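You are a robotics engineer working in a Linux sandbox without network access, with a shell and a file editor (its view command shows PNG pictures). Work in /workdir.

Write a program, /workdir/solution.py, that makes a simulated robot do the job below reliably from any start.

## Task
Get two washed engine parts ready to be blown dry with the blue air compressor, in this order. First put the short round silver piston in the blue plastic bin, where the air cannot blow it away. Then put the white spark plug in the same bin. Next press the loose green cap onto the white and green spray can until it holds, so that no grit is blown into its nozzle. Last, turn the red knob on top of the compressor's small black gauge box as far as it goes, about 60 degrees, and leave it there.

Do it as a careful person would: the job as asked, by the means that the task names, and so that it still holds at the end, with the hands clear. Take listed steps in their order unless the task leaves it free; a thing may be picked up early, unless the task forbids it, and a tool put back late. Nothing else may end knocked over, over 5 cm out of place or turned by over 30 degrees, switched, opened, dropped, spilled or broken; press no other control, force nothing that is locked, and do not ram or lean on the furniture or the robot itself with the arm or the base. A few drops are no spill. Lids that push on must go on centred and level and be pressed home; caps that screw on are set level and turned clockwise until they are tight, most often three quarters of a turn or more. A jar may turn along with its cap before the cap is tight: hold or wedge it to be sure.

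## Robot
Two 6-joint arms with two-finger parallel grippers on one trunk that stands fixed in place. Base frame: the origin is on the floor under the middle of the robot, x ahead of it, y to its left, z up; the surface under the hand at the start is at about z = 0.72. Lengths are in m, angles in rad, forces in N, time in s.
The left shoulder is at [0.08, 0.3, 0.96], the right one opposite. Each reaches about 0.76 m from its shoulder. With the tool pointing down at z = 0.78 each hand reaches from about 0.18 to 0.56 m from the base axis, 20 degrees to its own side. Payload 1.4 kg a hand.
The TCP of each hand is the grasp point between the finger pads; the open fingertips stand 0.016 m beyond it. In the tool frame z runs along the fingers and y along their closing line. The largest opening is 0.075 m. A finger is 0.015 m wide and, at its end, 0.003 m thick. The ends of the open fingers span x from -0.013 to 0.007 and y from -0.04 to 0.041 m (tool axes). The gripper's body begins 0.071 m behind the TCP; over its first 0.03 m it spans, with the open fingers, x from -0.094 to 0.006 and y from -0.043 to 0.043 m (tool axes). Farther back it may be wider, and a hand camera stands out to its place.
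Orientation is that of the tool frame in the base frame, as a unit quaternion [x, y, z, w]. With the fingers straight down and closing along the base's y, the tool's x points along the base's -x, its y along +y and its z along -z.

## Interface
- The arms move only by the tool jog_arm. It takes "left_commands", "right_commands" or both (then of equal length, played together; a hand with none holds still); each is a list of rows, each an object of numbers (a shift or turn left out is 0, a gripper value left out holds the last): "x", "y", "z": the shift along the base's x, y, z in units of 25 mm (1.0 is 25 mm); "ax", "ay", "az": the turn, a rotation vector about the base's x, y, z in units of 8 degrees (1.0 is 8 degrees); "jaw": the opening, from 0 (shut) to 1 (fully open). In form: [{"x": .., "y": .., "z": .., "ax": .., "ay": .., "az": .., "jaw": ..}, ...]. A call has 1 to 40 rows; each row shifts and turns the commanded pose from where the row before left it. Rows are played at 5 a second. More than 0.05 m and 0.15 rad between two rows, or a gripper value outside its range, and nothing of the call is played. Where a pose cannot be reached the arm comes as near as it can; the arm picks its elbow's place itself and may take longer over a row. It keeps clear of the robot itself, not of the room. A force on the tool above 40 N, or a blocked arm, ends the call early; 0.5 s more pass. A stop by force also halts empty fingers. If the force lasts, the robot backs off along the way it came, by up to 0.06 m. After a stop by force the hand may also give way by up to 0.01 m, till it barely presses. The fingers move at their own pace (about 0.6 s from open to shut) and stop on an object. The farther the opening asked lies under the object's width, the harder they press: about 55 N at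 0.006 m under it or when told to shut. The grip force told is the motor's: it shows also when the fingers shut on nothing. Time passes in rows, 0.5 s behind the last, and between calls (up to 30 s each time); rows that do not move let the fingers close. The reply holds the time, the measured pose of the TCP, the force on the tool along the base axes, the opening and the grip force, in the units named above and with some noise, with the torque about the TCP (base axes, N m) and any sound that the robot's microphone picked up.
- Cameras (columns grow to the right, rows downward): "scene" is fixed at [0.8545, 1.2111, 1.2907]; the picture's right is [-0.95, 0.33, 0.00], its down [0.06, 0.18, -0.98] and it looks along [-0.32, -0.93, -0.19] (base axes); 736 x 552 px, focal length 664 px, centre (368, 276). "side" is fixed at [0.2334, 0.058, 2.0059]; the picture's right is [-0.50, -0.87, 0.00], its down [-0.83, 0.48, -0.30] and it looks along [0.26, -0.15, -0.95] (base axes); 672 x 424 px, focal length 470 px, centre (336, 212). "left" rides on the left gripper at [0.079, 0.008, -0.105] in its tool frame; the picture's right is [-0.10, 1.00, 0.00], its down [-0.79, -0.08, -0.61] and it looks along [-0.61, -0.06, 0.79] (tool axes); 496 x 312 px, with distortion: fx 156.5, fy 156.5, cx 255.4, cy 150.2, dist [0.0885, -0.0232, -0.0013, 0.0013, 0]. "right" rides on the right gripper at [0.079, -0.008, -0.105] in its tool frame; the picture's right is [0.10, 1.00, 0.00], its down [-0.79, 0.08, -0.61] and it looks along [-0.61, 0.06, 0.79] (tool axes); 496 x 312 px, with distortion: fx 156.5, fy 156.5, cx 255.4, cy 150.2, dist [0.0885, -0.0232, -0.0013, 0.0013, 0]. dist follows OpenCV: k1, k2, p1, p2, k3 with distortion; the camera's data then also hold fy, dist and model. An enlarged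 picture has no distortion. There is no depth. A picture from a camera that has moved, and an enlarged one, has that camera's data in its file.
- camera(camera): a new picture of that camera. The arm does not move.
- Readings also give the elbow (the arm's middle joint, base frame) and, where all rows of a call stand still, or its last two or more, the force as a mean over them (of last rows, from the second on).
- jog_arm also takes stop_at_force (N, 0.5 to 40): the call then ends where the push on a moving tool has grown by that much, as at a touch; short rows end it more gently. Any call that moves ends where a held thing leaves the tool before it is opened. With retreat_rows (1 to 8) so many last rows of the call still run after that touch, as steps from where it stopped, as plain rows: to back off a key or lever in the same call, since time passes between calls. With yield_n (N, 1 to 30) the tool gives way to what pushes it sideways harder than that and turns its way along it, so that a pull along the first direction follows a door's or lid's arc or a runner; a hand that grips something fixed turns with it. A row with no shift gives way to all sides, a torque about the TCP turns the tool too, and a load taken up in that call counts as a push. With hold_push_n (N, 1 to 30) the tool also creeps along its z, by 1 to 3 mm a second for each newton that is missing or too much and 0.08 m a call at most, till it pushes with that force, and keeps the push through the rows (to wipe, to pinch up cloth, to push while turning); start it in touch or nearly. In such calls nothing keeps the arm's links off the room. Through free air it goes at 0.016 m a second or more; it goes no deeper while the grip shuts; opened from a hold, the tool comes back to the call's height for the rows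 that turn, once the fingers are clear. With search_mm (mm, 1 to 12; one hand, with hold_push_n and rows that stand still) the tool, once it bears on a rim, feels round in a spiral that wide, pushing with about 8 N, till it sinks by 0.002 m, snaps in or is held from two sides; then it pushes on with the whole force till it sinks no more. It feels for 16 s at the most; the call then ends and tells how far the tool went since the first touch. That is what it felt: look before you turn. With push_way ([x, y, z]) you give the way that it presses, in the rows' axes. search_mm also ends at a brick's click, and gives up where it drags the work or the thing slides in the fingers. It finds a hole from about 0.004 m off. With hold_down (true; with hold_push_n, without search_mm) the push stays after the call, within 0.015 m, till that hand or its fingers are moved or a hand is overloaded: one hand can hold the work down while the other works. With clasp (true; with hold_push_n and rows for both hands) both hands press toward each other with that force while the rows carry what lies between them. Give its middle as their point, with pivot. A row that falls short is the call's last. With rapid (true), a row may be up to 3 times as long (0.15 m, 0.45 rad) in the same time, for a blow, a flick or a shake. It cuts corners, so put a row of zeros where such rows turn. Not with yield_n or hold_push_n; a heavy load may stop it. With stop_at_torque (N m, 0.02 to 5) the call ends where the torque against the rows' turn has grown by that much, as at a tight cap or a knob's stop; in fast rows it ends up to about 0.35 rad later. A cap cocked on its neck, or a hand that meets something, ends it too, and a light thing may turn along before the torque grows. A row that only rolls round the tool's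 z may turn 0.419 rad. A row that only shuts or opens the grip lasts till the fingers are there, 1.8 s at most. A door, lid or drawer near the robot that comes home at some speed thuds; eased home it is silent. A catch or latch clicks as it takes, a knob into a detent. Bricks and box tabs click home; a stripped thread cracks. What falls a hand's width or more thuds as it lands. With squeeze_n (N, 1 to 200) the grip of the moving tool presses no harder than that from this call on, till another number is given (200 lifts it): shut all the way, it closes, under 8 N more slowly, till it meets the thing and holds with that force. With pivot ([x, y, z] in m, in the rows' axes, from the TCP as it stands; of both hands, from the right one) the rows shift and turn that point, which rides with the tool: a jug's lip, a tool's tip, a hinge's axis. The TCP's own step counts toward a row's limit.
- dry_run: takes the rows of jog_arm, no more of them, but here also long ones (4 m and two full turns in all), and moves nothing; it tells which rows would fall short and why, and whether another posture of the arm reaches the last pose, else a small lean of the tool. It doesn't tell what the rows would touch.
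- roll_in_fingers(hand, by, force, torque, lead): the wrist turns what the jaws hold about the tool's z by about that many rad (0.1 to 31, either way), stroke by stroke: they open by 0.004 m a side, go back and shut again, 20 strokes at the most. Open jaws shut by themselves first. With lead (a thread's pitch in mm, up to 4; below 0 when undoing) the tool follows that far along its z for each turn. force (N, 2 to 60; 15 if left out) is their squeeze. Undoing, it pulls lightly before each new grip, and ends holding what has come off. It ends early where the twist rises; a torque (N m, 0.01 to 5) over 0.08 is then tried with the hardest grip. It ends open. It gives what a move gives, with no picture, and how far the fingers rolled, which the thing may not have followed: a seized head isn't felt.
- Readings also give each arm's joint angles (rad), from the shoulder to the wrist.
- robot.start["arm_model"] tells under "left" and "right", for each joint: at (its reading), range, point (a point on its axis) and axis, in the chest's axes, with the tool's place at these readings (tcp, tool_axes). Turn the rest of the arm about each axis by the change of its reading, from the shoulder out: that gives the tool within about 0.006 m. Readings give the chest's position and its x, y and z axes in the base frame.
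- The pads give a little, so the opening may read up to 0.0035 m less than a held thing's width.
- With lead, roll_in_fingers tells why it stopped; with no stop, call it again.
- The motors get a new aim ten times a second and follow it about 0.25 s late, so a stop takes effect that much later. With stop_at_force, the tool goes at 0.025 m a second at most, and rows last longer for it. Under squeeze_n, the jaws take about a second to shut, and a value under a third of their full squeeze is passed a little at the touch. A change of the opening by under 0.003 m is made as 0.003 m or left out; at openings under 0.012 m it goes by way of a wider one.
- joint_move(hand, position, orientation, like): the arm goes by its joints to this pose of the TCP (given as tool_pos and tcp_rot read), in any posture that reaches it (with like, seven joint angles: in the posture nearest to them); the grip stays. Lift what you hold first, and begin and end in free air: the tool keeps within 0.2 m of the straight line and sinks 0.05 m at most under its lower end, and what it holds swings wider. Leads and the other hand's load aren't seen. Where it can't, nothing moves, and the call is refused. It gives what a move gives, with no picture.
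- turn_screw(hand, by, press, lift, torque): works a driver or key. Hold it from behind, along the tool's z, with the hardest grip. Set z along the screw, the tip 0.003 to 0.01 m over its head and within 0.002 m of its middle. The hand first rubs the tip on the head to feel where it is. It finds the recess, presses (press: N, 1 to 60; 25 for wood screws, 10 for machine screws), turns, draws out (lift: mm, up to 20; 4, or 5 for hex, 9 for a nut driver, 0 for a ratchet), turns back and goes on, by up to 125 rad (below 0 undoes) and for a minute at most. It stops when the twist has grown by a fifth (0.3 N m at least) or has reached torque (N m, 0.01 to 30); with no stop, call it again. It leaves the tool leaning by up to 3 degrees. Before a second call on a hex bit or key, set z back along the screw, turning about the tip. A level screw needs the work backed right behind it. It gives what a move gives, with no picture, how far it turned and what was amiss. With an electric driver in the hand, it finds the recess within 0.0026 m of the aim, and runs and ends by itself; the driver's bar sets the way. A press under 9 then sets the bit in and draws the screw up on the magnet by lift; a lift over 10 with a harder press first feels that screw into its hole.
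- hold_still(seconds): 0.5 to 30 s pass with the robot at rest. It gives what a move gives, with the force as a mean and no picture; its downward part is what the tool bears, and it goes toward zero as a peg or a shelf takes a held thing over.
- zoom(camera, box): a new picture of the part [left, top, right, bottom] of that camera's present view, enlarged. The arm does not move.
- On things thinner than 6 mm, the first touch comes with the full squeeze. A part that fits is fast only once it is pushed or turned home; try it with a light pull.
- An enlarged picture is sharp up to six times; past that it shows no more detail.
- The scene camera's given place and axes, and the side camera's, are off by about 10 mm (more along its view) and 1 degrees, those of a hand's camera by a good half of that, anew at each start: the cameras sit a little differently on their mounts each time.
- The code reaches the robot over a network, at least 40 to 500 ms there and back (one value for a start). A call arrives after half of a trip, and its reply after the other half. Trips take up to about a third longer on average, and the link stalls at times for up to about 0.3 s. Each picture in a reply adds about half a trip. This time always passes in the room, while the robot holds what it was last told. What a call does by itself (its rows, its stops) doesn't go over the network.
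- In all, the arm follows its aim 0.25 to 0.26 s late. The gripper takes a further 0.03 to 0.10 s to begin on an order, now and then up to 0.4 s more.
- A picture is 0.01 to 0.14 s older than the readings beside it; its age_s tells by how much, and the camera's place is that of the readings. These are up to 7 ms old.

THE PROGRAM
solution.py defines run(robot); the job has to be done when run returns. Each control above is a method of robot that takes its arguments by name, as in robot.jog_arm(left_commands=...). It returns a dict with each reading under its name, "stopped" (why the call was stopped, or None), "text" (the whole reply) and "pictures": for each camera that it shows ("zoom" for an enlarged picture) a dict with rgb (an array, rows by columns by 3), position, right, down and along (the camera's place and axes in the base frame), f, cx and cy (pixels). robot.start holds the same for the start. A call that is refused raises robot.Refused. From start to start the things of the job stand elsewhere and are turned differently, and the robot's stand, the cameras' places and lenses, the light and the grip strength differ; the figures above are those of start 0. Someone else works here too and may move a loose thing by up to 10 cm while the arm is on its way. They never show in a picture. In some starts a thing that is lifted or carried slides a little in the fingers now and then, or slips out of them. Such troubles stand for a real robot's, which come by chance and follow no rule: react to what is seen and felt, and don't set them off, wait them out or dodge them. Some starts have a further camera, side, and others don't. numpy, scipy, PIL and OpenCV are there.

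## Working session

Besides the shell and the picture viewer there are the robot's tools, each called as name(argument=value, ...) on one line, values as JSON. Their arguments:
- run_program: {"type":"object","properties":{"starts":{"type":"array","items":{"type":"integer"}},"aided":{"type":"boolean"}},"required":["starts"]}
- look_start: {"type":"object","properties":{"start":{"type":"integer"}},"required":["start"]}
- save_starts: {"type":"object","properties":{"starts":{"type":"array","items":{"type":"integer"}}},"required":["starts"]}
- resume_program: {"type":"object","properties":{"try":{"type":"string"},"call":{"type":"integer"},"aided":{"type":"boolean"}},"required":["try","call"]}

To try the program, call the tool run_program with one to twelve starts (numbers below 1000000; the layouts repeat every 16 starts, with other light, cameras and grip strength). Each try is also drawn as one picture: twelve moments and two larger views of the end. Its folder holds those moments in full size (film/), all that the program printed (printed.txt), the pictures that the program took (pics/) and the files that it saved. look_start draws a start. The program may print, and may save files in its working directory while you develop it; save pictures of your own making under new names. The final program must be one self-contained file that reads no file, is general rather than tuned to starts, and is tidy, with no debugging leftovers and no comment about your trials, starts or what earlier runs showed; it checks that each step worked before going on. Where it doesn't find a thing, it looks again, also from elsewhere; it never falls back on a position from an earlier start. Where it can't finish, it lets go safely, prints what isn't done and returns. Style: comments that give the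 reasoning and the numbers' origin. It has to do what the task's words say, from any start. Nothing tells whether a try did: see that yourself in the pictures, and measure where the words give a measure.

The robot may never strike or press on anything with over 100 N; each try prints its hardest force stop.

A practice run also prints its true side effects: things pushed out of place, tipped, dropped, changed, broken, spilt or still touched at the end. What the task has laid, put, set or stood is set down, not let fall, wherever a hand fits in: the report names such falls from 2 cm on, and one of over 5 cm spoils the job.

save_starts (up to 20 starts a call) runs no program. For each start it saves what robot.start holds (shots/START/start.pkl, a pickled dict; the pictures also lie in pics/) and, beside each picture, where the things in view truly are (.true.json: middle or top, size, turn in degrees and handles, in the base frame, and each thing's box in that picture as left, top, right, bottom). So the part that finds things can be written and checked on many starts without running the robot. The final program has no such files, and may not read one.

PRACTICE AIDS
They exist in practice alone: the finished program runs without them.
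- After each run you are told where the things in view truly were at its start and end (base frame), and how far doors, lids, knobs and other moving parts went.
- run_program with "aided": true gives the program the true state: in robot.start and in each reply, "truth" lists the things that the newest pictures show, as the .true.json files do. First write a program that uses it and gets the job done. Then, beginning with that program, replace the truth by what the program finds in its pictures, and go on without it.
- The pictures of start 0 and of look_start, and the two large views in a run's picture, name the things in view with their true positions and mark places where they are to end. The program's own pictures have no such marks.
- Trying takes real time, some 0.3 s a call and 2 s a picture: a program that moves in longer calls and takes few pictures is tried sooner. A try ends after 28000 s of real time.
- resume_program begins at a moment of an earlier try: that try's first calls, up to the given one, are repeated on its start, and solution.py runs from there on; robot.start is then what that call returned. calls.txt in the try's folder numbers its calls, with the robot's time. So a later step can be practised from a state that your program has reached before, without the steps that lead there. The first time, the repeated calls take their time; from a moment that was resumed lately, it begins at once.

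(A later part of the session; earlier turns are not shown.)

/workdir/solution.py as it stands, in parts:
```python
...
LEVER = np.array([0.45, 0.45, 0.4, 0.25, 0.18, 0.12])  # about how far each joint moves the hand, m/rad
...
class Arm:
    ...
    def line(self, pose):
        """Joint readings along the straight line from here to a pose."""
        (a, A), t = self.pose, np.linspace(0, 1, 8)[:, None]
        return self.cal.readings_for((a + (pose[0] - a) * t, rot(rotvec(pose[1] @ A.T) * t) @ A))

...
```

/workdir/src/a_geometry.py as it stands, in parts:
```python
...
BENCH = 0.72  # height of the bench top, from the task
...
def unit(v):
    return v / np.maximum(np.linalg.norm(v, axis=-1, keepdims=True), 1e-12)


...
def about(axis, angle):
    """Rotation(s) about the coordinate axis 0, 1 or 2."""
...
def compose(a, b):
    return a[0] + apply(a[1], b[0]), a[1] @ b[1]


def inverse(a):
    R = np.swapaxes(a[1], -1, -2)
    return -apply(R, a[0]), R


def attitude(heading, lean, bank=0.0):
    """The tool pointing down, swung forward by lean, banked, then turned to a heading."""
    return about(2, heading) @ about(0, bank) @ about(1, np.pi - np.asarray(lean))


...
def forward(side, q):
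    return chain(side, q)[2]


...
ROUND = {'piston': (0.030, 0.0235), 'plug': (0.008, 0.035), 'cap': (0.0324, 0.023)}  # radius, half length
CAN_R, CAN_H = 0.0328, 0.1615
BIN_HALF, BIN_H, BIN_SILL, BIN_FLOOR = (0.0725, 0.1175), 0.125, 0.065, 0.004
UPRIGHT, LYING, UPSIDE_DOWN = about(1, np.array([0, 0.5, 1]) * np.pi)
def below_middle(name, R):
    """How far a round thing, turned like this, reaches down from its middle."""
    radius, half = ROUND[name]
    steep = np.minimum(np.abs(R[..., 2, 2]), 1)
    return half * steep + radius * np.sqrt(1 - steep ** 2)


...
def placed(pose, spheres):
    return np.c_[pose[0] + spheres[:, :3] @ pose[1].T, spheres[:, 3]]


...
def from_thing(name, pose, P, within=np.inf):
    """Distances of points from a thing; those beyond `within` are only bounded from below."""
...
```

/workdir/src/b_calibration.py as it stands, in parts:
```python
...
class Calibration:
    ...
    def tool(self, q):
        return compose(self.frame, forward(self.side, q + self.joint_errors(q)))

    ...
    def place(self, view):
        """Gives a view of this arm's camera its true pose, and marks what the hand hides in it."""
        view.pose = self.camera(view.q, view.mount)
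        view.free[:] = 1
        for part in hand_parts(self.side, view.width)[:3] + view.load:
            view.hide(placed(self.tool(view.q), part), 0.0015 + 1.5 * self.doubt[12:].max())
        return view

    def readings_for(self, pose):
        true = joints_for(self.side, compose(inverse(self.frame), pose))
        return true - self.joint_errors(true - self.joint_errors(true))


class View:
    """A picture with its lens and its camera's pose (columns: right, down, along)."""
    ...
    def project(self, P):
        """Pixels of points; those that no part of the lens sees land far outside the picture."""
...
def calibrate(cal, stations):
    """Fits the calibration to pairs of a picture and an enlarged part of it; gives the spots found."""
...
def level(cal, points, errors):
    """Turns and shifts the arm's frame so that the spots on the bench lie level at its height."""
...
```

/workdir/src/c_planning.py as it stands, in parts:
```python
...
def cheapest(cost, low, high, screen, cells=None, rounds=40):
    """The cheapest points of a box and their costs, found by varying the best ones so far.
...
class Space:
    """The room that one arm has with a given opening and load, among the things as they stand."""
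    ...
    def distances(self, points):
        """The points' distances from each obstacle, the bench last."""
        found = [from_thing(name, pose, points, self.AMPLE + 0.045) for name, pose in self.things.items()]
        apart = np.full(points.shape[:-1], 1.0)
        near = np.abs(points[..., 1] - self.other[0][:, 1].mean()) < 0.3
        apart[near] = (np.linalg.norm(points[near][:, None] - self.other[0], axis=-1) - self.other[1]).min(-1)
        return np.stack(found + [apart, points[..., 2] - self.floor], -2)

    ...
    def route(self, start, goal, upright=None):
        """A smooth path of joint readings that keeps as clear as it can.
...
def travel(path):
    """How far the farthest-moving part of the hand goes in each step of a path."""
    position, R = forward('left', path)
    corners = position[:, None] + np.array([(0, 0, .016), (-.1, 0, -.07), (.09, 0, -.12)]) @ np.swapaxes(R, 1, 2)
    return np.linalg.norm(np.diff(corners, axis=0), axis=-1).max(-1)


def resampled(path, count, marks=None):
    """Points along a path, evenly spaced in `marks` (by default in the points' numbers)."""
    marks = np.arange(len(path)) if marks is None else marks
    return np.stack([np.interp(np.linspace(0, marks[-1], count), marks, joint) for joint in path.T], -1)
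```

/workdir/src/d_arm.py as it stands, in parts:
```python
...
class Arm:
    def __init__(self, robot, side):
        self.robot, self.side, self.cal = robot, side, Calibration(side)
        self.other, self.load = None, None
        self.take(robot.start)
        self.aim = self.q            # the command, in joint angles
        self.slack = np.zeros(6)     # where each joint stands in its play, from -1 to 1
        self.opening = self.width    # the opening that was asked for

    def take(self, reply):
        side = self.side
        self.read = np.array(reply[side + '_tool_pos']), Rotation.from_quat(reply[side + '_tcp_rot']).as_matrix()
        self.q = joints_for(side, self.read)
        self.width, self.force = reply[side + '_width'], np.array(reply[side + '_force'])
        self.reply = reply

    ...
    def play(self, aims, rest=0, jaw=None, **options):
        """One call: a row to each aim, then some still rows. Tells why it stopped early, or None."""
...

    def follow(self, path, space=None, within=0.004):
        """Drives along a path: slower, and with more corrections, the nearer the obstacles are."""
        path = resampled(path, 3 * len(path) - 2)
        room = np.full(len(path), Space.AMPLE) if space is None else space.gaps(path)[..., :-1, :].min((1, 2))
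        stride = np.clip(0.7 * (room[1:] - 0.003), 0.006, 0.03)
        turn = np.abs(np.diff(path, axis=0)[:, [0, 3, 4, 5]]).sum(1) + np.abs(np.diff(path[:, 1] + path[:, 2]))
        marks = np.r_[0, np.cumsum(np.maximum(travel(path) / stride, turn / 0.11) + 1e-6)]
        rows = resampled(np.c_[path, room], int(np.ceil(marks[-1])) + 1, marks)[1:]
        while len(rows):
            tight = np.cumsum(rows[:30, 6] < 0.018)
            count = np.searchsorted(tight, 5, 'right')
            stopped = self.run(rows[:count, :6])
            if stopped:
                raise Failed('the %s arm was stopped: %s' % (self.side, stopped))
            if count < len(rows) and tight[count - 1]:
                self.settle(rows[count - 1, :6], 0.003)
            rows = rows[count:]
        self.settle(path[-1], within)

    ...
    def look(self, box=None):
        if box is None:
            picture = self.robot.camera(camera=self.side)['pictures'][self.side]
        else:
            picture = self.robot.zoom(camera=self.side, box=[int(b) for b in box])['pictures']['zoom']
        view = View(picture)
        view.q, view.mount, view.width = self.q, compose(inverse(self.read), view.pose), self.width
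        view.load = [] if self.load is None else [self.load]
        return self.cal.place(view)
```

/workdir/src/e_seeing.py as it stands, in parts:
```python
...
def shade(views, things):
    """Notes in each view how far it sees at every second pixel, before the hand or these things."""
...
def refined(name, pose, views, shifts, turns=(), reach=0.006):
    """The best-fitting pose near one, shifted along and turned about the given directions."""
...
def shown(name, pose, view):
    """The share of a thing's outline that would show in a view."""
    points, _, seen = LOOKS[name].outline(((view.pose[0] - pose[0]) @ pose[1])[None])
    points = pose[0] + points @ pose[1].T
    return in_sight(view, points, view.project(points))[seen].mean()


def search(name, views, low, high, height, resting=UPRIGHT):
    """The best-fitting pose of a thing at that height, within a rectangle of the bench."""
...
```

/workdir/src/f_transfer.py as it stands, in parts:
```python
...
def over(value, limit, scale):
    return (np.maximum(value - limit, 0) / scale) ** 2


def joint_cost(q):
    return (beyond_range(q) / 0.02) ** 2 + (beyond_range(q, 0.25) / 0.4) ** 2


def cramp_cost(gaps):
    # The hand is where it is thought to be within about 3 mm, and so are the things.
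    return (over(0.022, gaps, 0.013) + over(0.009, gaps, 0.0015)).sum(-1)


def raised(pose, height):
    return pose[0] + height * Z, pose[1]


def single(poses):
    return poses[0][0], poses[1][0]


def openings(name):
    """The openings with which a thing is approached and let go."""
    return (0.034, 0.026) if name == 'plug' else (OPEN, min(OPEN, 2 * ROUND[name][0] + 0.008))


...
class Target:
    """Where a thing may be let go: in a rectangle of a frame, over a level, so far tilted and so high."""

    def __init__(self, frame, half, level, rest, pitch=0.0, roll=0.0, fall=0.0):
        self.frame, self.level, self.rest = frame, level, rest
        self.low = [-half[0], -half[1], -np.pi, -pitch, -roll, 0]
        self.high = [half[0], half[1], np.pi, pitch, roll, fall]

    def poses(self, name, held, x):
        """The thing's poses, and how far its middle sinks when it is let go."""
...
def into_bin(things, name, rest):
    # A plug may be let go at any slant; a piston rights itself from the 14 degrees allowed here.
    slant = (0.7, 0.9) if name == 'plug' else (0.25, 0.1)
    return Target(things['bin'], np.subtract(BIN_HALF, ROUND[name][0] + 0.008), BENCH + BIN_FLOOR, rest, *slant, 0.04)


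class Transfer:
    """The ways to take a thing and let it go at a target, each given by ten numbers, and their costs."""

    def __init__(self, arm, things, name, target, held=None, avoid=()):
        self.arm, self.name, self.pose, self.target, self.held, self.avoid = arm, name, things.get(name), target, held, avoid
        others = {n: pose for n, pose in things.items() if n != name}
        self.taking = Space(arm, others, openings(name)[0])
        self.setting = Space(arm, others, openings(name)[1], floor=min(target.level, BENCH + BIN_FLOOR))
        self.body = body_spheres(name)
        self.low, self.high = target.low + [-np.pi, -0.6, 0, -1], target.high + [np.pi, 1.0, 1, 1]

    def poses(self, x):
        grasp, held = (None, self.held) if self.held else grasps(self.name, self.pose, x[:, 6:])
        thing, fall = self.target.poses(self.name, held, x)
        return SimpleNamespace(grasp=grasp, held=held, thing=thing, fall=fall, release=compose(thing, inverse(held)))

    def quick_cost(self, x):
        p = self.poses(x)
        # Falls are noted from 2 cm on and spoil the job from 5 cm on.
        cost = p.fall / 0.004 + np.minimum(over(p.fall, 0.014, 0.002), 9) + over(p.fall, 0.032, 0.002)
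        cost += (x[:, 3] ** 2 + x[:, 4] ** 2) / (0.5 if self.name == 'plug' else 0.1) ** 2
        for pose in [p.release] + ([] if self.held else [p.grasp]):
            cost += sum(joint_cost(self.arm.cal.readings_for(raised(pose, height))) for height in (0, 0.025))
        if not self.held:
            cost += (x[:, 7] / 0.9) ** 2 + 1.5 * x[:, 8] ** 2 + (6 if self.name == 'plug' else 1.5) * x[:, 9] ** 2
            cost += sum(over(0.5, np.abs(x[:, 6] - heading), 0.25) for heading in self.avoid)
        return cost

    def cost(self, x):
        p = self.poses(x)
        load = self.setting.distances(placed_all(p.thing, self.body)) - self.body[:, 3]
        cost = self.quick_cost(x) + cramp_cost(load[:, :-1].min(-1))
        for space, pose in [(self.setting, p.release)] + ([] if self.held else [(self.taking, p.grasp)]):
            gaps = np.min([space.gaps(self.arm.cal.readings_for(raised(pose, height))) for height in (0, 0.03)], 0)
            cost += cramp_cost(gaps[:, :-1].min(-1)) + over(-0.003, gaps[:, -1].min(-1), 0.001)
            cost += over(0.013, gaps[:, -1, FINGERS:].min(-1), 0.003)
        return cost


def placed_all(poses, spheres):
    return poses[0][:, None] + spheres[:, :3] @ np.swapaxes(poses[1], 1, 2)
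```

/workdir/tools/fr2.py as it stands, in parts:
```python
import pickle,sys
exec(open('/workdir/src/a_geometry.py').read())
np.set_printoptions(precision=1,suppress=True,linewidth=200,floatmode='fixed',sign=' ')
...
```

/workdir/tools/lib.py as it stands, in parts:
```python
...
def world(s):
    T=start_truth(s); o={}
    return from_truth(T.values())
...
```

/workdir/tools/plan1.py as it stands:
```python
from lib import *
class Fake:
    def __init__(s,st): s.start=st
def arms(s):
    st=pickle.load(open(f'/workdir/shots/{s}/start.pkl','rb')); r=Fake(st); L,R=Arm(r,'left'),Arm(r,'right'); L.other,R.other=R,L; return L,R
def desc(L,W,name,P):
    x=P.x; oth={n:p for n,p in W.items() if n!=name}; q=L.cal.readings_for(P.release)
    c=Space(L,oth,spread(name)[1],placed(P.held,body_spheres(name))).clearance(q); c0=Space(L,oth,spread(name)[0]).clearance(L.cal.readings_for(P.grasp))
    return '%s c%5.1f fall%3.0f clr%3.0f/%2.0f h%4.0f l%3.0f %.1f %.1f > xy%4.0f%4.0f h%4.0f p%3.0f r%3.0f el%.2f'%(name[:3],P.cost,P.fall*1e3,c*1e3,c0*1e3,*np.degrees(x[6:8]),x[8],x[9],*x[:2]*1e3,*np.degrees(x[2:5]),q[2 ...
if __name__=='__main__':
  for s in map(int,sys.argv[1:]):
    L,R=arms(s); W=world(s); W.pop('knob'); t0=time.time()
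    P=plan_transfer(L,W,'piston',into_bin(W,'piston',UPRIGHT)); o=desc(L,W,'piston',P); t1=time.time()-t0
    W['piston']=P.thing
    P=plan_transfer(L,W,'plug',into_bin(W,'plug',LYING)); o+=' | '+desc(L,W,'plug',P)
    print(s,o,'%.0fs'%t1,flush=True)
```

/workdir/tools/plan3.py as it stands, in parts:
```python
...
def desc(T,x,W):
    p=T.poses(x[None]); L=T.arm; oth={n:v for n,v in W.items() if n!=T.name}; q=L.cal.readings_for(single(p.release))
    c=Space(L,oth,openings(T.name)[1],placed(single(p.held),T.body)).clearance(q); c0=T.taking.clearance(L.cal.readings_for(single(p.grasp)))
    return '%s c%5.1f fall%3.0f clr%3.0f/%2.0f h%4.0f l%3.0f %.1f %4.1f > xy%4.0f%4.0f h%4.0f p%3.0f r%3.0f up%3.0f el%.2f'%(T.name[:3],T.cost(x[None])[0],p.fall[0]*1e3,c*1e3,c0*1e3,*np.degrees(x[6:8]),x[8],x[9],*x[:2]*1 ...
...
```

```bash
cd /workdir && python - <<'EOF'
p='src/f_transfer.py'; s=open(p).read()
s=s.replace('''    def __init__(self, frame, half, level, rest, pitch=0.0, roll=0.0, fall=0.0):
        self.frame, self.level, self.rest = frame, level, rest
''','''    def __init__(self, frame, half, level, rest, pitch=0.0, roll=0.0, fall=0.0, hover=0.025, onto=None):
        self.frame, self.level, self.rest, self.hover, self.onto = frame, level, rest, hover, onto
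''')
s=s.replace('''class Transfer:''','''def onto_can(things):
    return Target(things['can'], (0, 0), BENCH + CAN_SEAT, UPRIGHT, hover=CAN_H + 0.012 - CAN_SEAT, onto='can')


class Transfer:''')
s=s.replace('''        self.setting = Space(arm, others, openings(name)[1], floor=min(target.level, BENCH + BIN_FLOOR))
''','''        others.pop(target.onto, None)
        self.setting = Space(arm, others, openings(name)[1], floor=BENCH + BIN_FLOOR)
        self.lift = 0.03 if name == 'plug' else 0.05  # the fingertips are then about 15 mm over the thing
''')
s=s.replace('''        for pose in [p.release] + ([] if self.held else [p.grasp]):
            cost += sum(joint_cost(self.arm.cal.readings_for(raised(pose, height))) for height in (0, 0.025))
''','''        cost += sum(joint_cost(q).sum(0) for _, q in self.stations(p))
''')
s=s.replace('''        for space, pose in [(self.setting, p.release)] + ([] if self.held else [(self.taking, p.grasp)]):
            gaps = np.min([space.gaps(self.arm.cal.readings_for(raised(pose, height))) for height in (0, 0.03)], 0)
''','''        for space, q in self.stations(p):
            gaps = space.gaps(q).min(0)
''')
s=s.replace('''    def quick_cost(self, x):''','''    def stations(self, p):
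        """The room and the joint readings at and over the set-down, and at and over the grasp."""
        ends = [(self.setting, p.release, self.target.hover)] + ([] if self.held else [(self.taking, p.grasp, self.lift)])
        return [(space, np.array([self.arm.cal.readings_for(raised(pose, h)) for h in (0, lift)])) for space, pose, lift in ends]

    def quick_cost(self, x):''')
s=s.replace('''

def placed_all(''','''
    def choices(self, cells=None, rounds=40):
        return cheapest(self.cost, self.low, self.high, self.quick_cost, cells, rounds)

    def plan(self, x):
        p = self.poses(x[None])
        return SimpleNamespace(x=x, cost=self.cost(x[None])[0], fall=p.fall[0], release=single(p.release), thing=single(p.thing),
                               held=self.held or single(p.held), grasp=p.grasp and single(p.grasp))


def leaving_room(piston, plug):
    """The piston's way into the bin that is best together with the plug's after it."""
    (xa, costs_a), (xb, costs_b) = piston.choices((0.012, 0.012), 80), plug.choices((0.02, 0.02, 1.0), 80)
    later = plug.poses(xb)
    points = np.concatenate([placed_all(later.release, plug.setting.spheres), placed_all(later.thing, plug.body)], 1)
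    radii = np.r_[plug.setting.spheres[:, 3], plug.body[:, 3]]
    for i, x in enumerate(xa):
        gaps = from_thing('piston', at_rest('piston', piston.plan(x).thing, BENCH + BIN_FLOOR), points, 0.07) - radii
        costs_a[i] += (costs_b + cramp_cost(gaps.min(-1, keepdims=True))).min()
    return xa[costs_a.argmin()]


def at_rest(name, pose, level):
    """The pose that a round thing takes on a level, from one a little over it or aslant."""
    axis = pose[1][:, 2]
    rest = LYING if name == 'plug' or abs(axis[2]) < 0.7 else UPRIGHT if axis[2] > 0 else UPSIDE_DOWN
    return np.r_[pose[0][:2], level + below_middle(name, rest)], about(2, np.arctan2(axis[1], axis[0])) @ rest


def viewpoint(arm, things, name, point, size, eyes=(), lowest=0.92):
    """Joint readings for a clear view of a point, from another side than the eyes so far."""
    space = Space(arm, things, arm.opening, arm.load)
    hiding = Space(arm, {n: pose for n, pose in things.items() if n != name}, arm.opening)
    best_way = np.array([0, -np.sin(0.4), np.cos(0.4)])  # the fingers fill the picture's lower half

    def seen_from(x):
        pose = x[:, :3], attitude(*x[:, 3:].T)
        return arm.cal.readings_for(pose), compose(pose, arm.mount)

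    def quick(x):
        q, (eye, R) = seen_from(x)
        to = point - eye
        cost = joint_cost(q) + over(np.linalg.norm(unit(to) - R @ best_way, axis=1), 0.1, 0.12)
        cost += ((np.linalg.norm(to, axis=1) - 0.2) / 0.1) ** 2 + (((q - arm.q) * LEVER / 0.25) ** 2).sum(1)
        cost += over(unit(to)[:, 2], -0.75, 0.4)  # from above, an error in height matters least
        return cost + sum(over(0.7, np.linalg.norm(unit(to) - unit(point - other), axis=1), 0.2) for other in eyes)

    def cost(x):
        q, (eye, _) = seen_from(x)
        gaps, t = space.gaps(q).min(-1), np.linspace(0.05, 0.95, 19)
        clear = hiding.distances(eye[:, None] + (point - eye)[:, None] * t[:, None])[:, :-1].min(1)
        return (quick(x) + over(0.045, gaps[:, :-1], 0.005).sum(1) + over(lowest - BENCH, gaps[:, -1], 0.01)
                + over(size * t + 0.005, clear, 0.012).sum(1))

    low, high = np.r_[point[:2] - 0.3, 0.8, -2, -0.5, -0.6], np.r_[point[:2] + 0.3, 1.4, 2, 1.4, 0.6]
    return seen_from(cheapest(cost, low, high, quick, rounds=12)[0][:1])[0][0]


def placed_all(''')
open(p,'w').write(s)
p='src/a_geometry.py'; s=open(p).read()
s=s.replace("CAN_R, CAN_H = 0.0328, 0.1615","CAN_R, CAN_H, CAN_SEAT = 0.0328, 0.1615, 0.124")
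open(p,'w').write(s)
p='src/d_arm.py'; s=open(p).read()
s=s.replace('''        self.take(robot.start)
''','''        self.take(robot.start)
        self.mount = compose(inverse(self.read), View(robot.start['pictures'][side]).pose)
''')
s=s.replace("    def follow(self, path, space=None, within=0.004):","    def follow(self, path, space=None, within=0.004, pace=0.03):")
s=s.replace("stride = np.clip(0.7 * (room[1:] - 0.003), 0.006, 0.03)","stride = np.clip(0.7 * (room[1:] - 0.003), 0.006, pace)")
s=s.replace('''        view.q, view.mount, view.width = self.q, compose(inverse(self.read), view.pose), self.width
''','''        view.q, view.mount, view.width = self.q, compose(inverse(self.read), view.pose), self.width
''')
s+='''
    def look_at(self, point, size):
        """A whole picture, and one enlarged to show so far round a point."""
        self.play([], rest=1)
        whole = self.look()
        span = np.abs(whole.project(point + size * np.r_[whole.pose[1].T, -whole.pose[1].T]) - whole.project(point)).max()
        half = whole.size / 2 * np.clip(2 * span / whole.size[1], 1 / 6, 1 / 2)
        middle = np.clip(whole.project(point), half, whole.size - half)
        return [whole, self.look(np.r_[middle - half, middle + half])]
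'''
open(p,'w').write(s)
EOF
cat > tools/route1.py <<'EOF'
from plan3 import *
for s in map(int,sys.argv[1:]):
    L,R=arms(s); W=world(s); W.pop('knob'); out=[]
    def go(q,op,load=None,skip=(),up=None,tag=''):
        t0=time.time(); sp=Space(L,{n:p for n,p in W.items() if n not in skip},op,load)
        try:
            P=sp.route(L.q,q,up); f=resampled(P,100); g=sp.gaps(f).min(-1); c=g[:,:-1].min(1)
            out.append('%s n%d L%.2f c%.0f(%.0f,%.0f) z%.2f %.1fs'%(tag,len(P),travel(f).sum(),c.min()*1e3,c[0]*1e3,c[-1]*1e3,forward('left',f)[0][:,2].max(),time.time()-t0))
        except Failed as e: out.append(tag+' FAILED %.1fs'%(time.time()-t0))
        L.q=q
    for name in('piston','plug','cap'):
        t0=time.time()
        T=Transfer(L,W,name,onto_can(W) if name=='cap' else into_bin(W,name,UPRIGHT if name=='piston' else LYING))
        if name=='piston': x=leaving_room(T,Transfer(L,{n:p for n,p in W.items() if n!='piston'},'plug',into_bin(W,'plug',LYING)))
        else: x=T.choices((.02,.02,1.),60 if name=='plug' else 20)[0][0]
        P=T.plan(x); out=[desc(T,x,W)+' %.0fs\n    '%(time.time()-t0)]; t0=time.time()
        q=viewpoint(L,W,name,W[name][0],.04); eye=compose(L.cal.tool(q),L.mount)[0]; out.append('vp d%.2f %.1fs'%(np.linalg.norm(eye-W[name][0]),time.time()-t0))
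        go(q,.075,tag='view'); go(L.cal.readings_for(raised(P.grasp,T.lift)),openings(name)[0],tag='pre')
        W.pop(name); go(L.cal.readings_for(raised(P.release,T.target.hover)),2*ROUND[name][0],placed(P.held,T.body),tag='carry',up=None if name=='plug' else P.held[1][:,2])
        W[name]=at_rest(name,P.thing,T.target.level)
        print(s,' | '.join(out),flush=True)
EOF
export OMP_NUM_THREADS=1 OPENBLAS_NUM_THREADS=1; cd tools; (python route1.py 0 1 2 4 5 > /tmp/a.txt 2>&1 & python route1.py 8 9 12 13 14 > /tmp/b.txt 2>&1; wait); cat /tmp/a.txt /tmp/b.txt
```

```text
0 pis c  3.9 fall  4 clr  9/77 h  -3 l 40 0.5  0.5 > xy   1  24 h  14 p  1 r -2 up  2 el0.40 30s
     | vp d0.31 0.5s | view n16 L0.17 c111(114,111) z0.95 0.0s | pre n16 L0.17 c22(111,22) z0.95 0.0s | carry n25 L0.46 c10(80,10) z0.93 0.4s
0 plu c  1.4 fall  0 clr 17/18 h -51 l 40 0.3  0.0 > xy -32 -44 h -64 p  0 r 14 up  0 el1.10 10s
     | vp d0.32 0.6s | view n24 L0.35 c7(7,64) z0.95 0.3s | pre n22 L0.28 c22(78,22) z0.95 0.1s | carry n21 L0.32 c17(29,17) z0.86 0.2s
0 cap c  2.7 fall  0 clr -4/ 9 h-100 l 31 0.0  0.0 > xy   0   0 h -24 p  0 r  0 up  0 el1.53 5s
     | vp d0.31 0.8s | view n26 L0.52 c-5(-5,45) z1.04 0.4s | pre n20 L0.25 c10(45,10) z0.96 0.2s | carry n19 L0.25 c10(10,21) z0.94 0.4s
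1 pis c 11.5 fall 14 clr  6/44 h -40 l 53 0.6 -0.1 > xy -21 -63 h -39 p -7 r -3 up 11 el0.59 22s
     | vp d0.31 0.5s | view n17 L0.18 c71(72,79) z0.95 0.0s | pre n19 L0.23 c22(79,22) z0.95 0.1s | carry n20 L0.41 c9(65,9) z0.93 0.6s
1 plu c  8.6 fall  7 clr  9/ 9 h -64 l 27 0.8 -0.8 > xy  13  40 h -24 p  4 r  2 up  4 el0.46 9s
     | vp d0.31 0.5s | view n38 L0.58 c2(3,46) z1.02 1.3s | pre n19 L0.25 c9(60,9) z0.94 0.1s | carry n20 L0.47 c12(14,12) z0.91 0.2s
1 cap c  0.4 fall  0 clr -4/21 h -49 l 31 0.0  0.0 > xy   0   0 h -67 p  0 r  0 up  0 el1.71 3s
     | vp d0.31 0.6s | view n23 L0.33 c-5(-5,78) z0.95 0.2s | pre n22 L0.30 c11(78,11) z0.95 0.2s | carry n18 L0.24 c16(21,21) z0.93 0.1s
2 pis c  9.3 fall  2 clr  6/60 h -88 l 40 1.0  0.5 > xy  -7  37 h -14 p -1 r -4 up  0 el0.52 24s
     | vp d0.30 0.5s | view n13 L0.12 c98(98,108) z0.94 0.0s | pre n21 L0.27 c28(108,28) z0.94 0.0s | carry n36 L0.46 c9(61,9) z0.93 0.6s
2 plu c 26.9 fall 35 clr  8/44 h  24 l 36 0.9  0.4 > xy  -0 -33 h -86 p  3 r 38 up 33 el0.31 9s
     | vp d0.32 0.5s | view n21 L0.30 c2(2,79) z0.95 0.1s | pre n21 L0.27 c21(78,21) z0.95 0.0s | carry n26 L0.47 c11(38,16) z0.91 0.3s
2 cap c  0.3 fall  0 clr -4/22 h -85 l 28 0.0 -0.0 > xy   0   0 h -30 p  0 r  0 up  0 el1.39 4s
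     | vp d0.31 0.7s | view n22 L0.32 c2(2,49) z0.95 0.2s | pre n16 L0.17 c11(49,11) z0.95 0.2s | carry n18 L0.23 c18(23,21) z0.94 0.2s
4 pis c 10.3 fall 14 clr  9/30 h  -8 l 54 1.0  1.0 > xy  21 -16 h   1 p -1 r -4 up 12 el0.31 25s
     | vp d0.30 0.5s | view n14 L0.14 c78(78,78) z0.94 0.0s | pre n18 L0.20 c31(78,31) z0.94 0.0s | carry n23 L0.45 c10(51,10) z0.94 0.3s
4 plu c 28.5 fall 33 clr  6/ 9 h -11 l -3 0.4  0.3 > xy  28  52 h -70 p-31 r 32 up 19 el0.33 10s
     | vp d0.32 0.5s | view n25 L0.39 c10(10,79) z0.95 0.2s | pre n18 L0.24 c9(78,9) z0.95 0.1s | carry n21 L0.45 c6(10,6) z0.92 0.3s
4 cap c  0.2 fall  0 clr -4/22 h -76 l 22 0.0 -0.0 > xy   0   0 h -23 p  0 r  0 up  0 el0.74 4s
     | vp d0.30 0.7s | view n23 L0.37 c-4(-4,47) z0.95 0.2s | pre n15 L0.16 c11(47,11) z0.95 0.1s | carry n19 L0.27 c20(21,21) z0.94 0.2s
5 pis c  9.1 fall 14 clr  9/50 h  47 l 53 1.0 -0.8 > xy -20 -56 h -15 p -2 r -0 up 13 el0.32 23s
     | vp d0.32 0.5s | view n22 L0.29 c86(95,138) z0.95 0.0s | pre n23 L0.30 c31(138,31) z0.95 0.0s | carry n21 L0.32 c11(70,11) z0.88 0.2s
5 plu c 29.0 fall 36 clr  7/48 h -69 l 34 0.0  0.3 > xy -15   7 h -20 p-22 r -6 up 23 el0.30 9s
     | vp d0.31 0.5s | view n23 L0.34 c11(11,79) z0.94 0.2s | pre n19 L0.24 c21(79,21) z0.94 0.0s | carry n21 L0.48 c9(40,9) z0.92 0.2s
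5 cap c  2.8 fall  0 clr -4/ 9 h-161 l-24 0.0 -0.2 > xy   0   0 h-145 p  0 r  0 up  0 el0.80 5s
     | vp d0.30 0.8s | view n24 L0.35 c9(9,44) z0.95 0.2s | pre n22 L0.32 c9(44,9) z0.95 0.3s | carry n15 L0.22 c12(12,21) z0.94 0.3s
8 pis c  0.8 fall  0 clr 13/46 h  65 l 19 0.2 -0.2 > xy  20  26 h  -3 p  0 r -0 up  0 el0.57 22s
     | vp d0.30 0.5s | view n17 L0.19 c79(119,79) z1.03 0.0s | pre n18 L0.21 c15(79,15) z0.94 0.1s | carry n25 L0.39 c17(58,17) z0.86 0.2s
8 plu c  0.3 fall  0 clr 20/45 h  41 l 23 0.1  0.0 > xy  -1 -57 h -93 p  0 r  2 up  0 el0.55 9s
     | vp d0.32 0.5s | view n20 L0.28 c5(7,78) z0.94 0.2s | pre n19 L0.24 c22(78,22) z0.94 0.0s | carry n24 L0.46 c19(48,20) z0.91 0.3s
8 cap c  0.2 fall  0 clr -4/22 h -80 l 23 0.0 -0.0 > xy   0   0 h-104 p  0 r  0 up  0 el1.81 3s
     | vp d0.31 0.5s | view n20 L0.30 c0(0,64) z0.95 0.3s | pre n16 L0.18 c11(64,11) z0.95 0.1s | carry n17 L0.23 c15(21,21) z0.93 0.1s
9 pis c 26.0 fall 24 clr  7/33 h  42 l 56 0.8  0.4 > xy -24 -59 h -11 p -9 r -4 up 20 el0.30 28s
     | vp d0.30 0.5s | view n13 L0.11 c88(97,91) z0.94 0.0s | pre n20 L0.25 c26(91,26) z0.94 0.0s | carry n27 L0.52 c7(33,7) z0.94 0.3s
9 plu c  8.4 fall 14 clr  8/33 h  31 l 35 0.4 -0.4 > xy   7  20 h -77 p  2 r 19 up 13 el0.35 10s
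     | vp d0.32 0.5s | view n38 L0.48 c3(3,79) z0.95 1.5s | pre n20 L0.25 c21(78,21) z0.95 0.0s | carry n22 L0.45 c9(34,9) z0.92 0.3s
9 cap c  0.7 fall  0 clr -4/19 h   6 l 42 0.0 -0.0 > xy   0   0 h  20 p  0 r  0 up  0 el1.84 4s
     | vp d0.30 0.7s | view n22 L0.37 c-7(-7,47) z0.94 0.7s | pre n19 L0.26 c12(47,12) z0.94 0.2s | carry n18 L0.24 c17(24,21) z0.93 0.2s
12 pis c 29.6 fall 32 clr  7/45 h  61 l 56 1.0 -0.9 > xy -24 -64 h -25 p-13 r -1 up 26 el0.30 26s
     | vp d0.30 0.4s | view n13 L0.11 c98(98,145) z0.94 0.0s | pre n20 L0.25 c31(145,31) z0.94 0.0s | carry n32 L0.61 c7(75,7) z0.95 0.4s
12 plu c  9.8 fall 16 clr  8/47 h -40 l 24 0.6 -0.1 > xy  20   0 h -92 p  4 r 32 up 14 el0.33 9s
     | vp d0.32 0.4s | view n39 L0.46 c4(4,73) z0.94 0.8s | pre n19 L0.24 c21(79,21) z0.94 0.0s | carry n23 L0.47 c10(47,10) z0.92 0.2s
12 cap c  2.2 fall  0 clr -4/ 9 h-157 l-34 0.0  0.1 > xy   0   0 h-143 p  0 r  0 up  0 el1.30 4s
     | vp d0.30 0.7s | view n24 L0.42 c-5(-5,45) z0.95 0.3s | pre n22 L0.32 c12(45,12) z0.95 0.3s | carry n16 L0.22 c18(18,21) z0.94 0.2s
13 pis c  1.9 fall  0 clr  9/69 h -72 l 32 0.4  0.3 > xy  -9  13 h -21 p  0 r  0 up  0 el0.49 23s
     | vp d0.30 0.4s | view n12 L0.09 c76(76,80) z0.94 0.0s | pre n19 L0.24 c19(80,19) z0.94 0.0s | carry n23 L0.42 c9(71,9) z0.92 0.4s
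13 plu c  3.6 fall  0 clr 10/12 h -47 l 34 0.1 -0.3 > xy  29 -58 h -88 p -1 r 22 up  0 el0.40 9s
     | vp d0.32 0.5s | view n20 L0.28 c7(7,44) z0.94 0.1s | pre n20 L0.25 c12(56,12) z0.94 0.1s | carry n23 L0.46 c10(17,10) z0.91 0.2s
13 cap c  0.7 fall  0 clr -4/18 h   5 l 41 0.0 -0.0 > xy   0   0 h  14 p  0 r  0 up  0 el1.56 4s
     | vp d0.30 0.7s | view n22 L0.33 c-1(-1,57) z0.94 0.3s | pre n22 L0.29 c12(57,12) z0.94 0.2s | carry n17 L0.23 c18(24,21) z0.94 0.2s
14 pis c  2.4 fall  1 clr  9/65 h  34 l 29 0.4  0.6 > xy   0 -48 h -94 p  0 r -0 up  1 el0.55 22s
     | vp d0.30 0.5s | view n11 L0.08 c78(78,89) z0.94 0.0s | pre n17 L0.20 c21(89,21) z0.94 0.0s | carry n27 L0.48 c19(76,19) z0.89 0.3s
14 plu c  2.5 fall  0 clr  9/34 h -36 l 28 0.6  0.0 > xy  -9  38 h -21 p  0 r  7 up  0 el0.38 9s
     | vp d0.32 0.5s | view n21 L0.28 c6(7,77) z0.94 0.1s | pre n21 L0.27 c22(78,22) z0.94 0.1s | carry n20 L0.33 c9(39,9) z0.86 0.2s
14 cap c  1.3 fall  0 clr -4/12 h-159 l-32 0.0  0.0 > xy   0   0 h  79 p  0 r  0 up  0 el1.51 3s
     | vp d0.31 0.5s | view n23 L0.40 c-5(-5,54) z0.95 0.2s | pre n25 L0.40 c11(54,11) z0.95 0.3s | carry n33 L0.69 c15(22,21) z0.94 0.4s
```

```bash
cd /workdir && cat > exp/job1.py <<'EOF'
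import pickle,time
np.set_printoptions(precision=3,suppress=True,linewidth=200)
SURVEY=[(.38,.42,.97,0,5,0),(.47,.45,.98,-40,15,5),(.54,.34,.98,-70,10,25),(.50,.30,.96,35,15,-20),(.42,.26,1.02,-10,10,0),(.57,.22,1.0,-30,35,0),(.52,.16,1.0,35,30,0),(.45,.11,.98,-75,10,10),(.32,.12,1.0,-15,5,0),(.34,.24,1.1,-35,45,0),(.40,.14,1.16,-70,65,0),(.52,.2,1.14,-70,55,30)]
NAMES={'lid':'cap','piston':'piston','chain lube can':'can','parts bin':'bin','spark plug':'plug','air compressor switch':'knob'}
TRUTH={}; LOG=[]; TAG=['']; CALLS=[0]
class Spy:
    def __init__(s,robot): s.r=robot; s.start=robot.start; s.Refused=robot.Refused; s.note(robot.start)
    def note(s,r):
        for t in r.get('truth',[]):
            k=NAMES.get(t['name'])
            if k:
                if k in TRUTH and np.linalg.norm(np.subtract(TRUTH[k]['centre'],t['centre']))>.0015 and k!=TAG[0].split(' ')[0]+'' or k in TRUTH and 'held' not in TAG[0] and np.linalg.norm(np.subtract(TRUTH[k]['centre'],t['centre']))>.0015:
                    print('   !!',k,'moved',TRUTH[k]['centre'],'->',t['centre'],t.get('yaw'),t.get('tilt'),'t',r['t'],TAG[0])
                TRUTH[k]=t
    def __getattr__(s,n):
        def f(**k):
            r=getattr(s.r,n)(**k); CALLS[0]+=1; s.note(r)
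            if r.get('stopped') or 'heard' in r['text'] or 'sound' in r['text'] or 'out of reach' in r['text']: print('   ** call',CALLS[0],TAG[0],r['stopped'],[l for l in r['text'].split('\n') if not l.startswith(('left','right','chest','t:','truth'))][:4])
            return r
        return f
_look=Arm.look
def look(self,box=None):
    v=_look(self,box); LOG.append(dict(tag=TAG[0],view={k:x for k,x in vars(v).items() if k!='maps'},truth=dict(TRUTH),side=self.side,t=self.reply['t'])); return v
Arm.look=look
def tag(s): TAG[0]=s
def go(arm,things,q,opening=None,upright=None,within=.004):
    sp=Space(arm,things,arm.width if opening is None else opening,arm.load); arm.follow(sp.route(arm.q,q,upright),sp,within)
def others(W,*names): return {n:p for n,p in W.items() if n not in names}
def survey(L):
    tag('survey'); p,Q=L.pose; st=[]
    if p[2]<.96: L.follow(L.line((np.r_[p[:2],.96],Q)),within=.01)
    for s in SURVEY:
        q=L.cal.readings_for((np.array(s[:3]),attitude(*np.radians(s[3:]))))
        L.follow(np.linspace(L.q,q,8),within=.01); L.play([],rest=1); st.append((L.look(),L.look((124,0,372,156))))
    n=level(L.cal,*calibrate(L.cal,st)); V=[L.cal.place(v) for s in st for v in s]; W={}
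    for n,h,r in(('bin',BENCH,UPRIGHT),('can',BENCH,UPRIGHT),('cap',BENCH+.023,UPRIGHT),('piston',BENCH+.0235,UPRIGHT),('plug',BENCH+.008,LYING)):
        shade(V,W); W[n]=search(n,V,(.22,-.2),(.8,.6),h,r); print(n,W[n][0],(W[n][0]-TRUTH[n]['centre'])[:2]*1e3,np.array(fit(n,W[n],V)))
    K=search('knob',V,(.3,-.45),(.8,0),1.126); W['compressor']=K; eyes=[]; tag('knob')
    for i in range(2):
        go(L,W,viewpoint(L,W,'compressor',K[0],.02,eyes),within=.01); U=L.look_at(K[0],.06); eyes.append(U[0].pose[0]); V+=U; shade(V,{})
        K=search('knob',V,K[0][:2]-.08,K[0][:2]+.08,1.126); W['compressor']=K; print('knob',eyes[-1],(K[0]-TRUTH['knob']['centre'])*1e3,np.array(fit('knob',K,V)))
    return W
def relook(L,W,name,reach):
    V=L.look_at(W[name][0],.055); shade(V,others(W,name)); old=W[name]
    new=refined(name,old,V,[X,Y],[Z] if name=='plug' else (),reach); f=np.array(fit(name,new,V))
    print('  relook',name,TAG[0],'shift',(new[0]-old[0])[:2]*1e3,'fit',f,'shown %.2f'%shown(name,new,V[1]),'3d',(refined(name,new,V,np.eye(3),(),.003)[0]-new[0])*1e3)
    if f[0]<.4:
        new=search(name,V,old[0][:2]-.13,old[0][:2]+.13,old[0][2],LYING if name=='plug' else UPRIGHT); print('  searched',(new[0]-old[0])*1e3,np.array(fit(name,new,V)))
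    W[name]=new; return f[0]>=.4
def carry(L,W,name):
    for attempt in range(3):
        tag(name+' view'); go(L,W,viewpoint(L,W,name,W[name][0],.04),within=.01)
        if not relook(L,W,name,.008): continue
        mk=lambda:Transfer(L,W,name,onto_can(W) if name=='cap' else into_bin(W,name,UPRIGHT if name=='piston' else LYING)); T=mk()
        if name=='piston': x=leaving_room(T,Transfer(L,others(W,'piston'),'plug',into_bin(W,'plug',LYING)))
        else: x=T.choices((.02,.02,1.),60 if name=='plug' else 20)[0][0]
        P=T.plan(x); print(name,'cost %.1f fall %.0f'%(P.cost,P.fall*1e3),x,'call',CALLS[0])
        tag(name+' pre'); L.play([],rest=1,jaw=openings(name)[0]); go(L,W,L.cal.readings_for(raised(P.grasp,T.lift)),within=.002)
        if relook(L,W,name,.005): break
    P=mk().plan(x); tag(name+' down')
    L.follow(L.line(P.grasp),within=.0015,pace=.01); print('  at grasp',(L.pose[0]-P.grasp[0])*1e3,'F',L.force,'call',CALLS[0])
    relook(L,W,name,.003); tag(name+' held shut')
    L.play([],rest=1,jaw=0,squeeze_n=15 if name=='cap' else 30); L.play([],rest=1); print('  width',L.width,L.reply['left_finger_force'])
    held=compose(inverse(L.pose),compose(P.grasp,P.held)); held=(held[0]*(1,0,1),held[1]); L.load=placed(held,T.body); W.pop(name)
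    tag(name+' held lift'); L.follow(L.line(raised(L.pose,.015)),within=.01,pace=.01); L.look_at(compose(L.pose,held)[0],.05); print('  lifted',L.width,TRUTH[name]['centre'],compose(L.pose,held)[0],TRUTH[name]['tilt'])
    rel=compose(P.thing,inverse(held))
    tag(name+' held carry'); go(L,W,L.cal.readings_for(raised(rel,T.target.hover)),upright=None if name=='plug' else held[1][:,2],within=.002)
    L.look_at(compose(L.pose,held)[0]-.02*Z,.07); print('  hover',L.width,TRUTH[name]['centre'],compose(L.pose,held)[0],TRUTH[name]['tilt'],'call',CALLS[0])
    if name=='cap': return held
    tag(name+' held set'); L.follow(L.line(raised(rel,-.001)),within=.002,pace=.008); print('  at release',(L.pose[0]-rel[0])*1e3,'F',L.force)
    L.look(); print('  before',TRUTH[name]['centre'],compose(L.pose,held)[0],TRUTH[name]['tilt'])
    L.play([],rest=2,jaw=openings(name)[1],squeeze_n=200); L.load=None; L.look(); print('  after',TRUTH[name]['centre'],TRUTH[name]['tilt'],L.width)
    tag(name+' up'); L.follow(L.line(raised(rel,.025)),within=.003,pace=.008); W[name]=at_rest(name,P.thing,T.target.level); L.look_at(W[name][0],.06)
def run(robot):
    robot=Spy(robot); L,R=Arm(robot,'left'),Arm(robot,'right'); L.other,R.other=R,L; W={}; held=None
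    try:
        W=survey(L)
        for name in('piston','plug','cap'): held=carry(L,W,name)
    except Failed as e: print('FAILED',e,TAG[0])
    finally: pickle.dump(dict(log=LOG,cal=vars(L.cal),W=W,held=held,aim=L.aim,slack=L.slack,calls=CALLS[0]),open('log.pkl','wb'))
EOF
cat src/[a-y]_*.py exp/job1.py > solution.py; python -c "import ast;ast.parse(open('solution.py').read())"
```

```text
(no output)
```

run_program(starts=[0,8], aided=true)

```text
start 0: the program ran to its end; ended at 301 s after 193 calls; force stops 0; side effects: lubricant/cap is still touched; picture: runs/012_start0/film.png
truly, at the start (base frame, m): piston middle [0.606, 0.282, 0.743], turned -158.0 degrees; parts bin middle [0.579, 0.007, 0.782], turned -165.0 degrees; spark plug middle [0.425, 0.14, 0.728], turned -90.0 degrees; chain lube can middle [0.407, 0.019, 0.801], turned -178.0 degrees; air compressor switch middle [0.522, -0.23, 1.126], turned to 0.0 degrees (shut 0.0, open 60.0); lid middle [0.43, -0.08, 0.743], turned -90.0 degrees; air compressor middle [0.53, -0.441, 1.001], turned -90.0 degrees
truly, at the end (base frame, m): piston middle [0.584, -0.051, 0.747], turned -135.0 degrees; parts bin middle [0.579, 0.007, 0.782], turned -165.0 degrees; spark plug middle [0.595, 0.055, 0.733], turned -141.0 degrees; chain lube can middle [0.407, 0.019, 0.801], turned -178.0 degrees; air compressor switch middle [0.522, -0.23, 1.126], turned to 0.0 degrees (shut 0.0, open 60.0); lid middle [0.404, 0.014, 0.916], turned 3.0 degrees; air compressor middle [0.53, -0.441, 1.001], turned -90.0 degrees; T-handle scraper middle [0.882, 0.149, 0.914], turned 177.0 degrees
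truly, parts that move: air compressor switch turns from 0 (shut) to 60 (open) degrees: 0 at the start, 0 to 0 on the way, 0 at the end
.086   0.   ] [0.695 0.981]
knob [ 0.321 -0.068  1.19 ] [-15.361  -6.997   0.   ] [0.714 0.99 ]
  relook piston piston view shift [-1.03   2.149] fit [0.734 0.293] shown 1.00 3d [ 1.307  1.149 -2.438]
piston cost 3.5 fall 2 [ 0.001  0.026  0.25  -0.018 -0.016  0.002 -0.129  0.646  0.472  0.548] call 61
  relook piston piston pre shift [ 1.026 -3.379] fit [0.785 0.293] shown 1.00 3d [ 0.959 -0.184 -0.369]
  at grasp [-0.303 -1.3    0.036] F [-7.5  1.   2.9] call 71
  relook piston piston down shift [ 3.183 -1.553] fit [0.769 0.293] shown 0.87 3d [-0.12   0.007  0.213]
  width 0.059 26.9
  lifted 0.059 [0.607, 0.278, 0.763] [0.596 0.276 0.764] 0
  hover 0.059 [0.582, -0.022, 0.777] [ 0.571 -0.024  0.776] 2 call 92
  at release [ 0.704  1.681 -1.329] F [-3.1  2.5 -2.9]
  before [0.581, -0.021, 0.748] [ 0.571 -0.022  0.749] 1
  after [0.581, -0.021, 0.747] 0 0.0679
  relook plug plug view shift [1.05  1.295] fit [0.872 0.735] shown 1.00 3d [-0.427 -0.058 -1.769]
plug cost 1.3 fall 0 [-0.034 -0.042 -1.098  0.003  0.251  0.    -1.215  0.715  0.288 -0.038] call 109
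  relook plug plug pre shift [ 7.467 -2.253] fit [0.75  0.492] shown 1.00 3d [ 2.781 -0.092 -1.168]
  at grasp [-0.027  1.295  0.375] F [-4.  -0.4  7.9] call 119
  relook plug plug down shift [-3.524 -0.885] fit [0.278 0.485] shown 1.00 3d [ 4.835  2.64  -1.746]
  searched [ -2.205 -32.615   0.   ] [0.907 0.976]
  width 0.0173 26.3
  lifted 0.0173 [0.426, 0.139, 0.742] [0.419 0.137 0.743] 90
  hover 0.0173 [0.597, 0.057, 0.758] [0.588 0.051 0.758] 90 call 135
  at release [2.28  0.372 0.992] F [-1.9 -0.2  3.9]
  before [0.599, 0.056, 0.735] [0.589 0.051 0.733] 90
   ** call 143 plug held set None []
  after [0.598, 0.055, 0.733] 93 0.0263
   !! plug moved [0.598, 0.055, 0.733] -> [0.595, 0.055, 0.733] -141.0 98 t 241.0 plug up
   !! piston moved [0.581, -0.021, 0.747] -> [0.584, -0.051, 0.747] -135.0 0 t 252.2 cap view
  relook cap cap view shift [-1.691 -1.024] fit [0.871 0.976] shown 1.00 3d [0. 0. 0.]
cap cost 3.0 fall 0 [ 0.     0.    -0.158  0.     0.     0.    -1.773  0.471  0.    -0.   ] call 156
  relook cap cap pre shift [ 2.747 -0.297] fit [0.851 0.976] shown 1.00 3d [-0.075  1.317  1.396]
  at grasp [0.455 0.925 0.14 ] F [-0.7  0.7  1. ] call 171
  relook cap cap down shift [0.295 0.69 ] fit [0.691 0.889] shown 0.64 3d [ 0.052 -1.411 -2.194]
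  width 0.0644 10.0
  lifted 0.0644 [0.428, -0.078, 0.758] [ 0.415 -0.082  0.759] 0
  hover 0.0644 [0.404, 0.014, 0.916] [0.393 0.013 0.915] 0 call 193

start 8: the program ran to its end; ended at 190 s after 90 calls; force stops 0; side effects: none; picture: runs/012_start8/film.png
truly, at the start (base frame, m): piston middle [0.492, 0.296, 0.743], turned 175.0 degrees; parts bin middle [0.564, 0.07, 0.782], turned 177.0 degrees; spark plug middle [0.375, 0.19, 0.728], turned -90.0 degrees; chain lube can middle [0.29, 0.067, 0.801], turned -105.0 degrees; air compressor switch middle [0.472, -0.18, 1.126], turned to 0.0 degrees (shut 0.0, open 60.0); air compressor middle [0.48, -0.391, 1.001], turned -90.0 degrees; lid middle [0.38, -0.03, 0.743], turned -90.0 degrees
truly, at the end (base frame, m): piston middle [0.545, 0.299, 0.743], turned 165.0 degrees; parts bin middle [0.564, 0.07, 0.782], turned 177.0 degrees; spark plug middle [0.375, 0.19, 0.728], turned -90.0 degrees; chain lube can middle [0.29, 0.067, 0.801], turned -105.0 degrees; air compressor switch middle [0.472, -0.18, 1.126], turned to 0.0 degrees (shut 0.0, open 60.0); split pin middle [0.727, 0.255, 0.721], turned -152.0 degrees; T-handle scraper middle [0.832, 0.199, 0.914], turned 177.0 degrees; air compressor middle [0.48, -0.391, 1.001], turned -90.0 degrees; cream-handled pick middle [0.835, 0.173, 0.913], turned -6.0 degrees; cylinder head middle [0.85, 0.333, 0.96], turned -90.0 degrees; low wooden stool middle [0.882, 0.293, 0.815], turned -90.0 degrees; lid middle [0.38, -0.03, 0.743], turned -90.0 degrees; narrow oily rag middle [0.817, -0.004, 0.901], its own corners [[0.741, -0.015, 0.887], [0.812, -0.081, 0.896], [0.887, 0.003, 0.921], [0.813, 0.069, 0.916]], 76% lying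 open; grinding paste tin middle [0.971, 0.178, 0.939], turned -90.0 degrees
truly, parts that move: air compressor switch turns from 0 (shut) to 60 (open) degrees: 0 at the start, 0 to 0 on the way, 0 at the end
bin [0.567 0.07  0.72 ] [3.32  0.156] [0.809 0.955]
can [0.293 0.066 0.72 ] [ 2.511 -0.671] [0.698 0.297]
cap [ 0.383 -0.029  0.743] [2.972 1.234] [0.826 0.991]
piston [0.496 0.296 0.743] [4.198 0.066] [0.756 0.299]
plug [0.378 0.19  0.728] [2.817 0.309] [0.779 0.951]
knob [0.46  0.067 1.189] [ 4.878 -8.655  0.   ] [0.659 0.967]
knob [ 0.313 -0.022  1.185] [ 4.893 -7.603  0.   ] [0.653 0.98 ]
  relook piston piston view shift [-0.393  2.68 ] fit [0.734 0.293] shown 1.00 3d [ 0.97   1.15  -2.667]
piston cost 0.8 fall 0 [ 0.02   0.024 -0.038 -0.002  0.001  0.     0.639  0.326  0.229 -0.178] call 60
   !! piston moved [0.492, 0.296, 0.743] -> [0.524, 0.336, 0.743] 174.0 0 t 141.1 piston pre
  relook piston piston pre shift [-4.098  3.071] fit [0.172 0.293] shown 1.00 3d [-2.525  0.616 -0.527]
  searched [34.738 39.906  0.   ] [0.839 0.293]
  relook piston piston view shift [-2.261 -0.977] fit [0.748 0.293] shown 1.00 3d [ 1.24   0.682 -2.538]
piston cost 0.9 fall 0 [ 0.018  0.026 -0.027  0.    -0.001  0.     0.46   0.359  0.255 -0.305] call 72
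  relook piston piston pre shift [2.005 0.215] fit [0.915 0.293] shown 1.00 3d [ 0.072  0.152 -0.421]
  at grasp [ 0.493 -0.62   0.53 ] F [ 0.  -0.6  2.2] call 80
  relook piston piston down shift [0.564 0.203] fit [0.935 0.293] shown 0.80 3d [ 1.585  1.081 -1.342]
  width 0.0585 28.4
  lifted 0.0585 [0.52, 0.335, 0.753] [0.526 0.337 0.754] 1
   ** call 90 piston held carry stopped in row 5 (left hand): the held thing left the tool; the commanded pose is now the measured one ['stopped in row 5 (left hand): the held thing left the tool; the commanded pose is now the measured one']
FAILED the left arm was stopped: stopped in row 5 (left hand): the held thing left the tool; the commanded pose is now the measured one piston held carry
```

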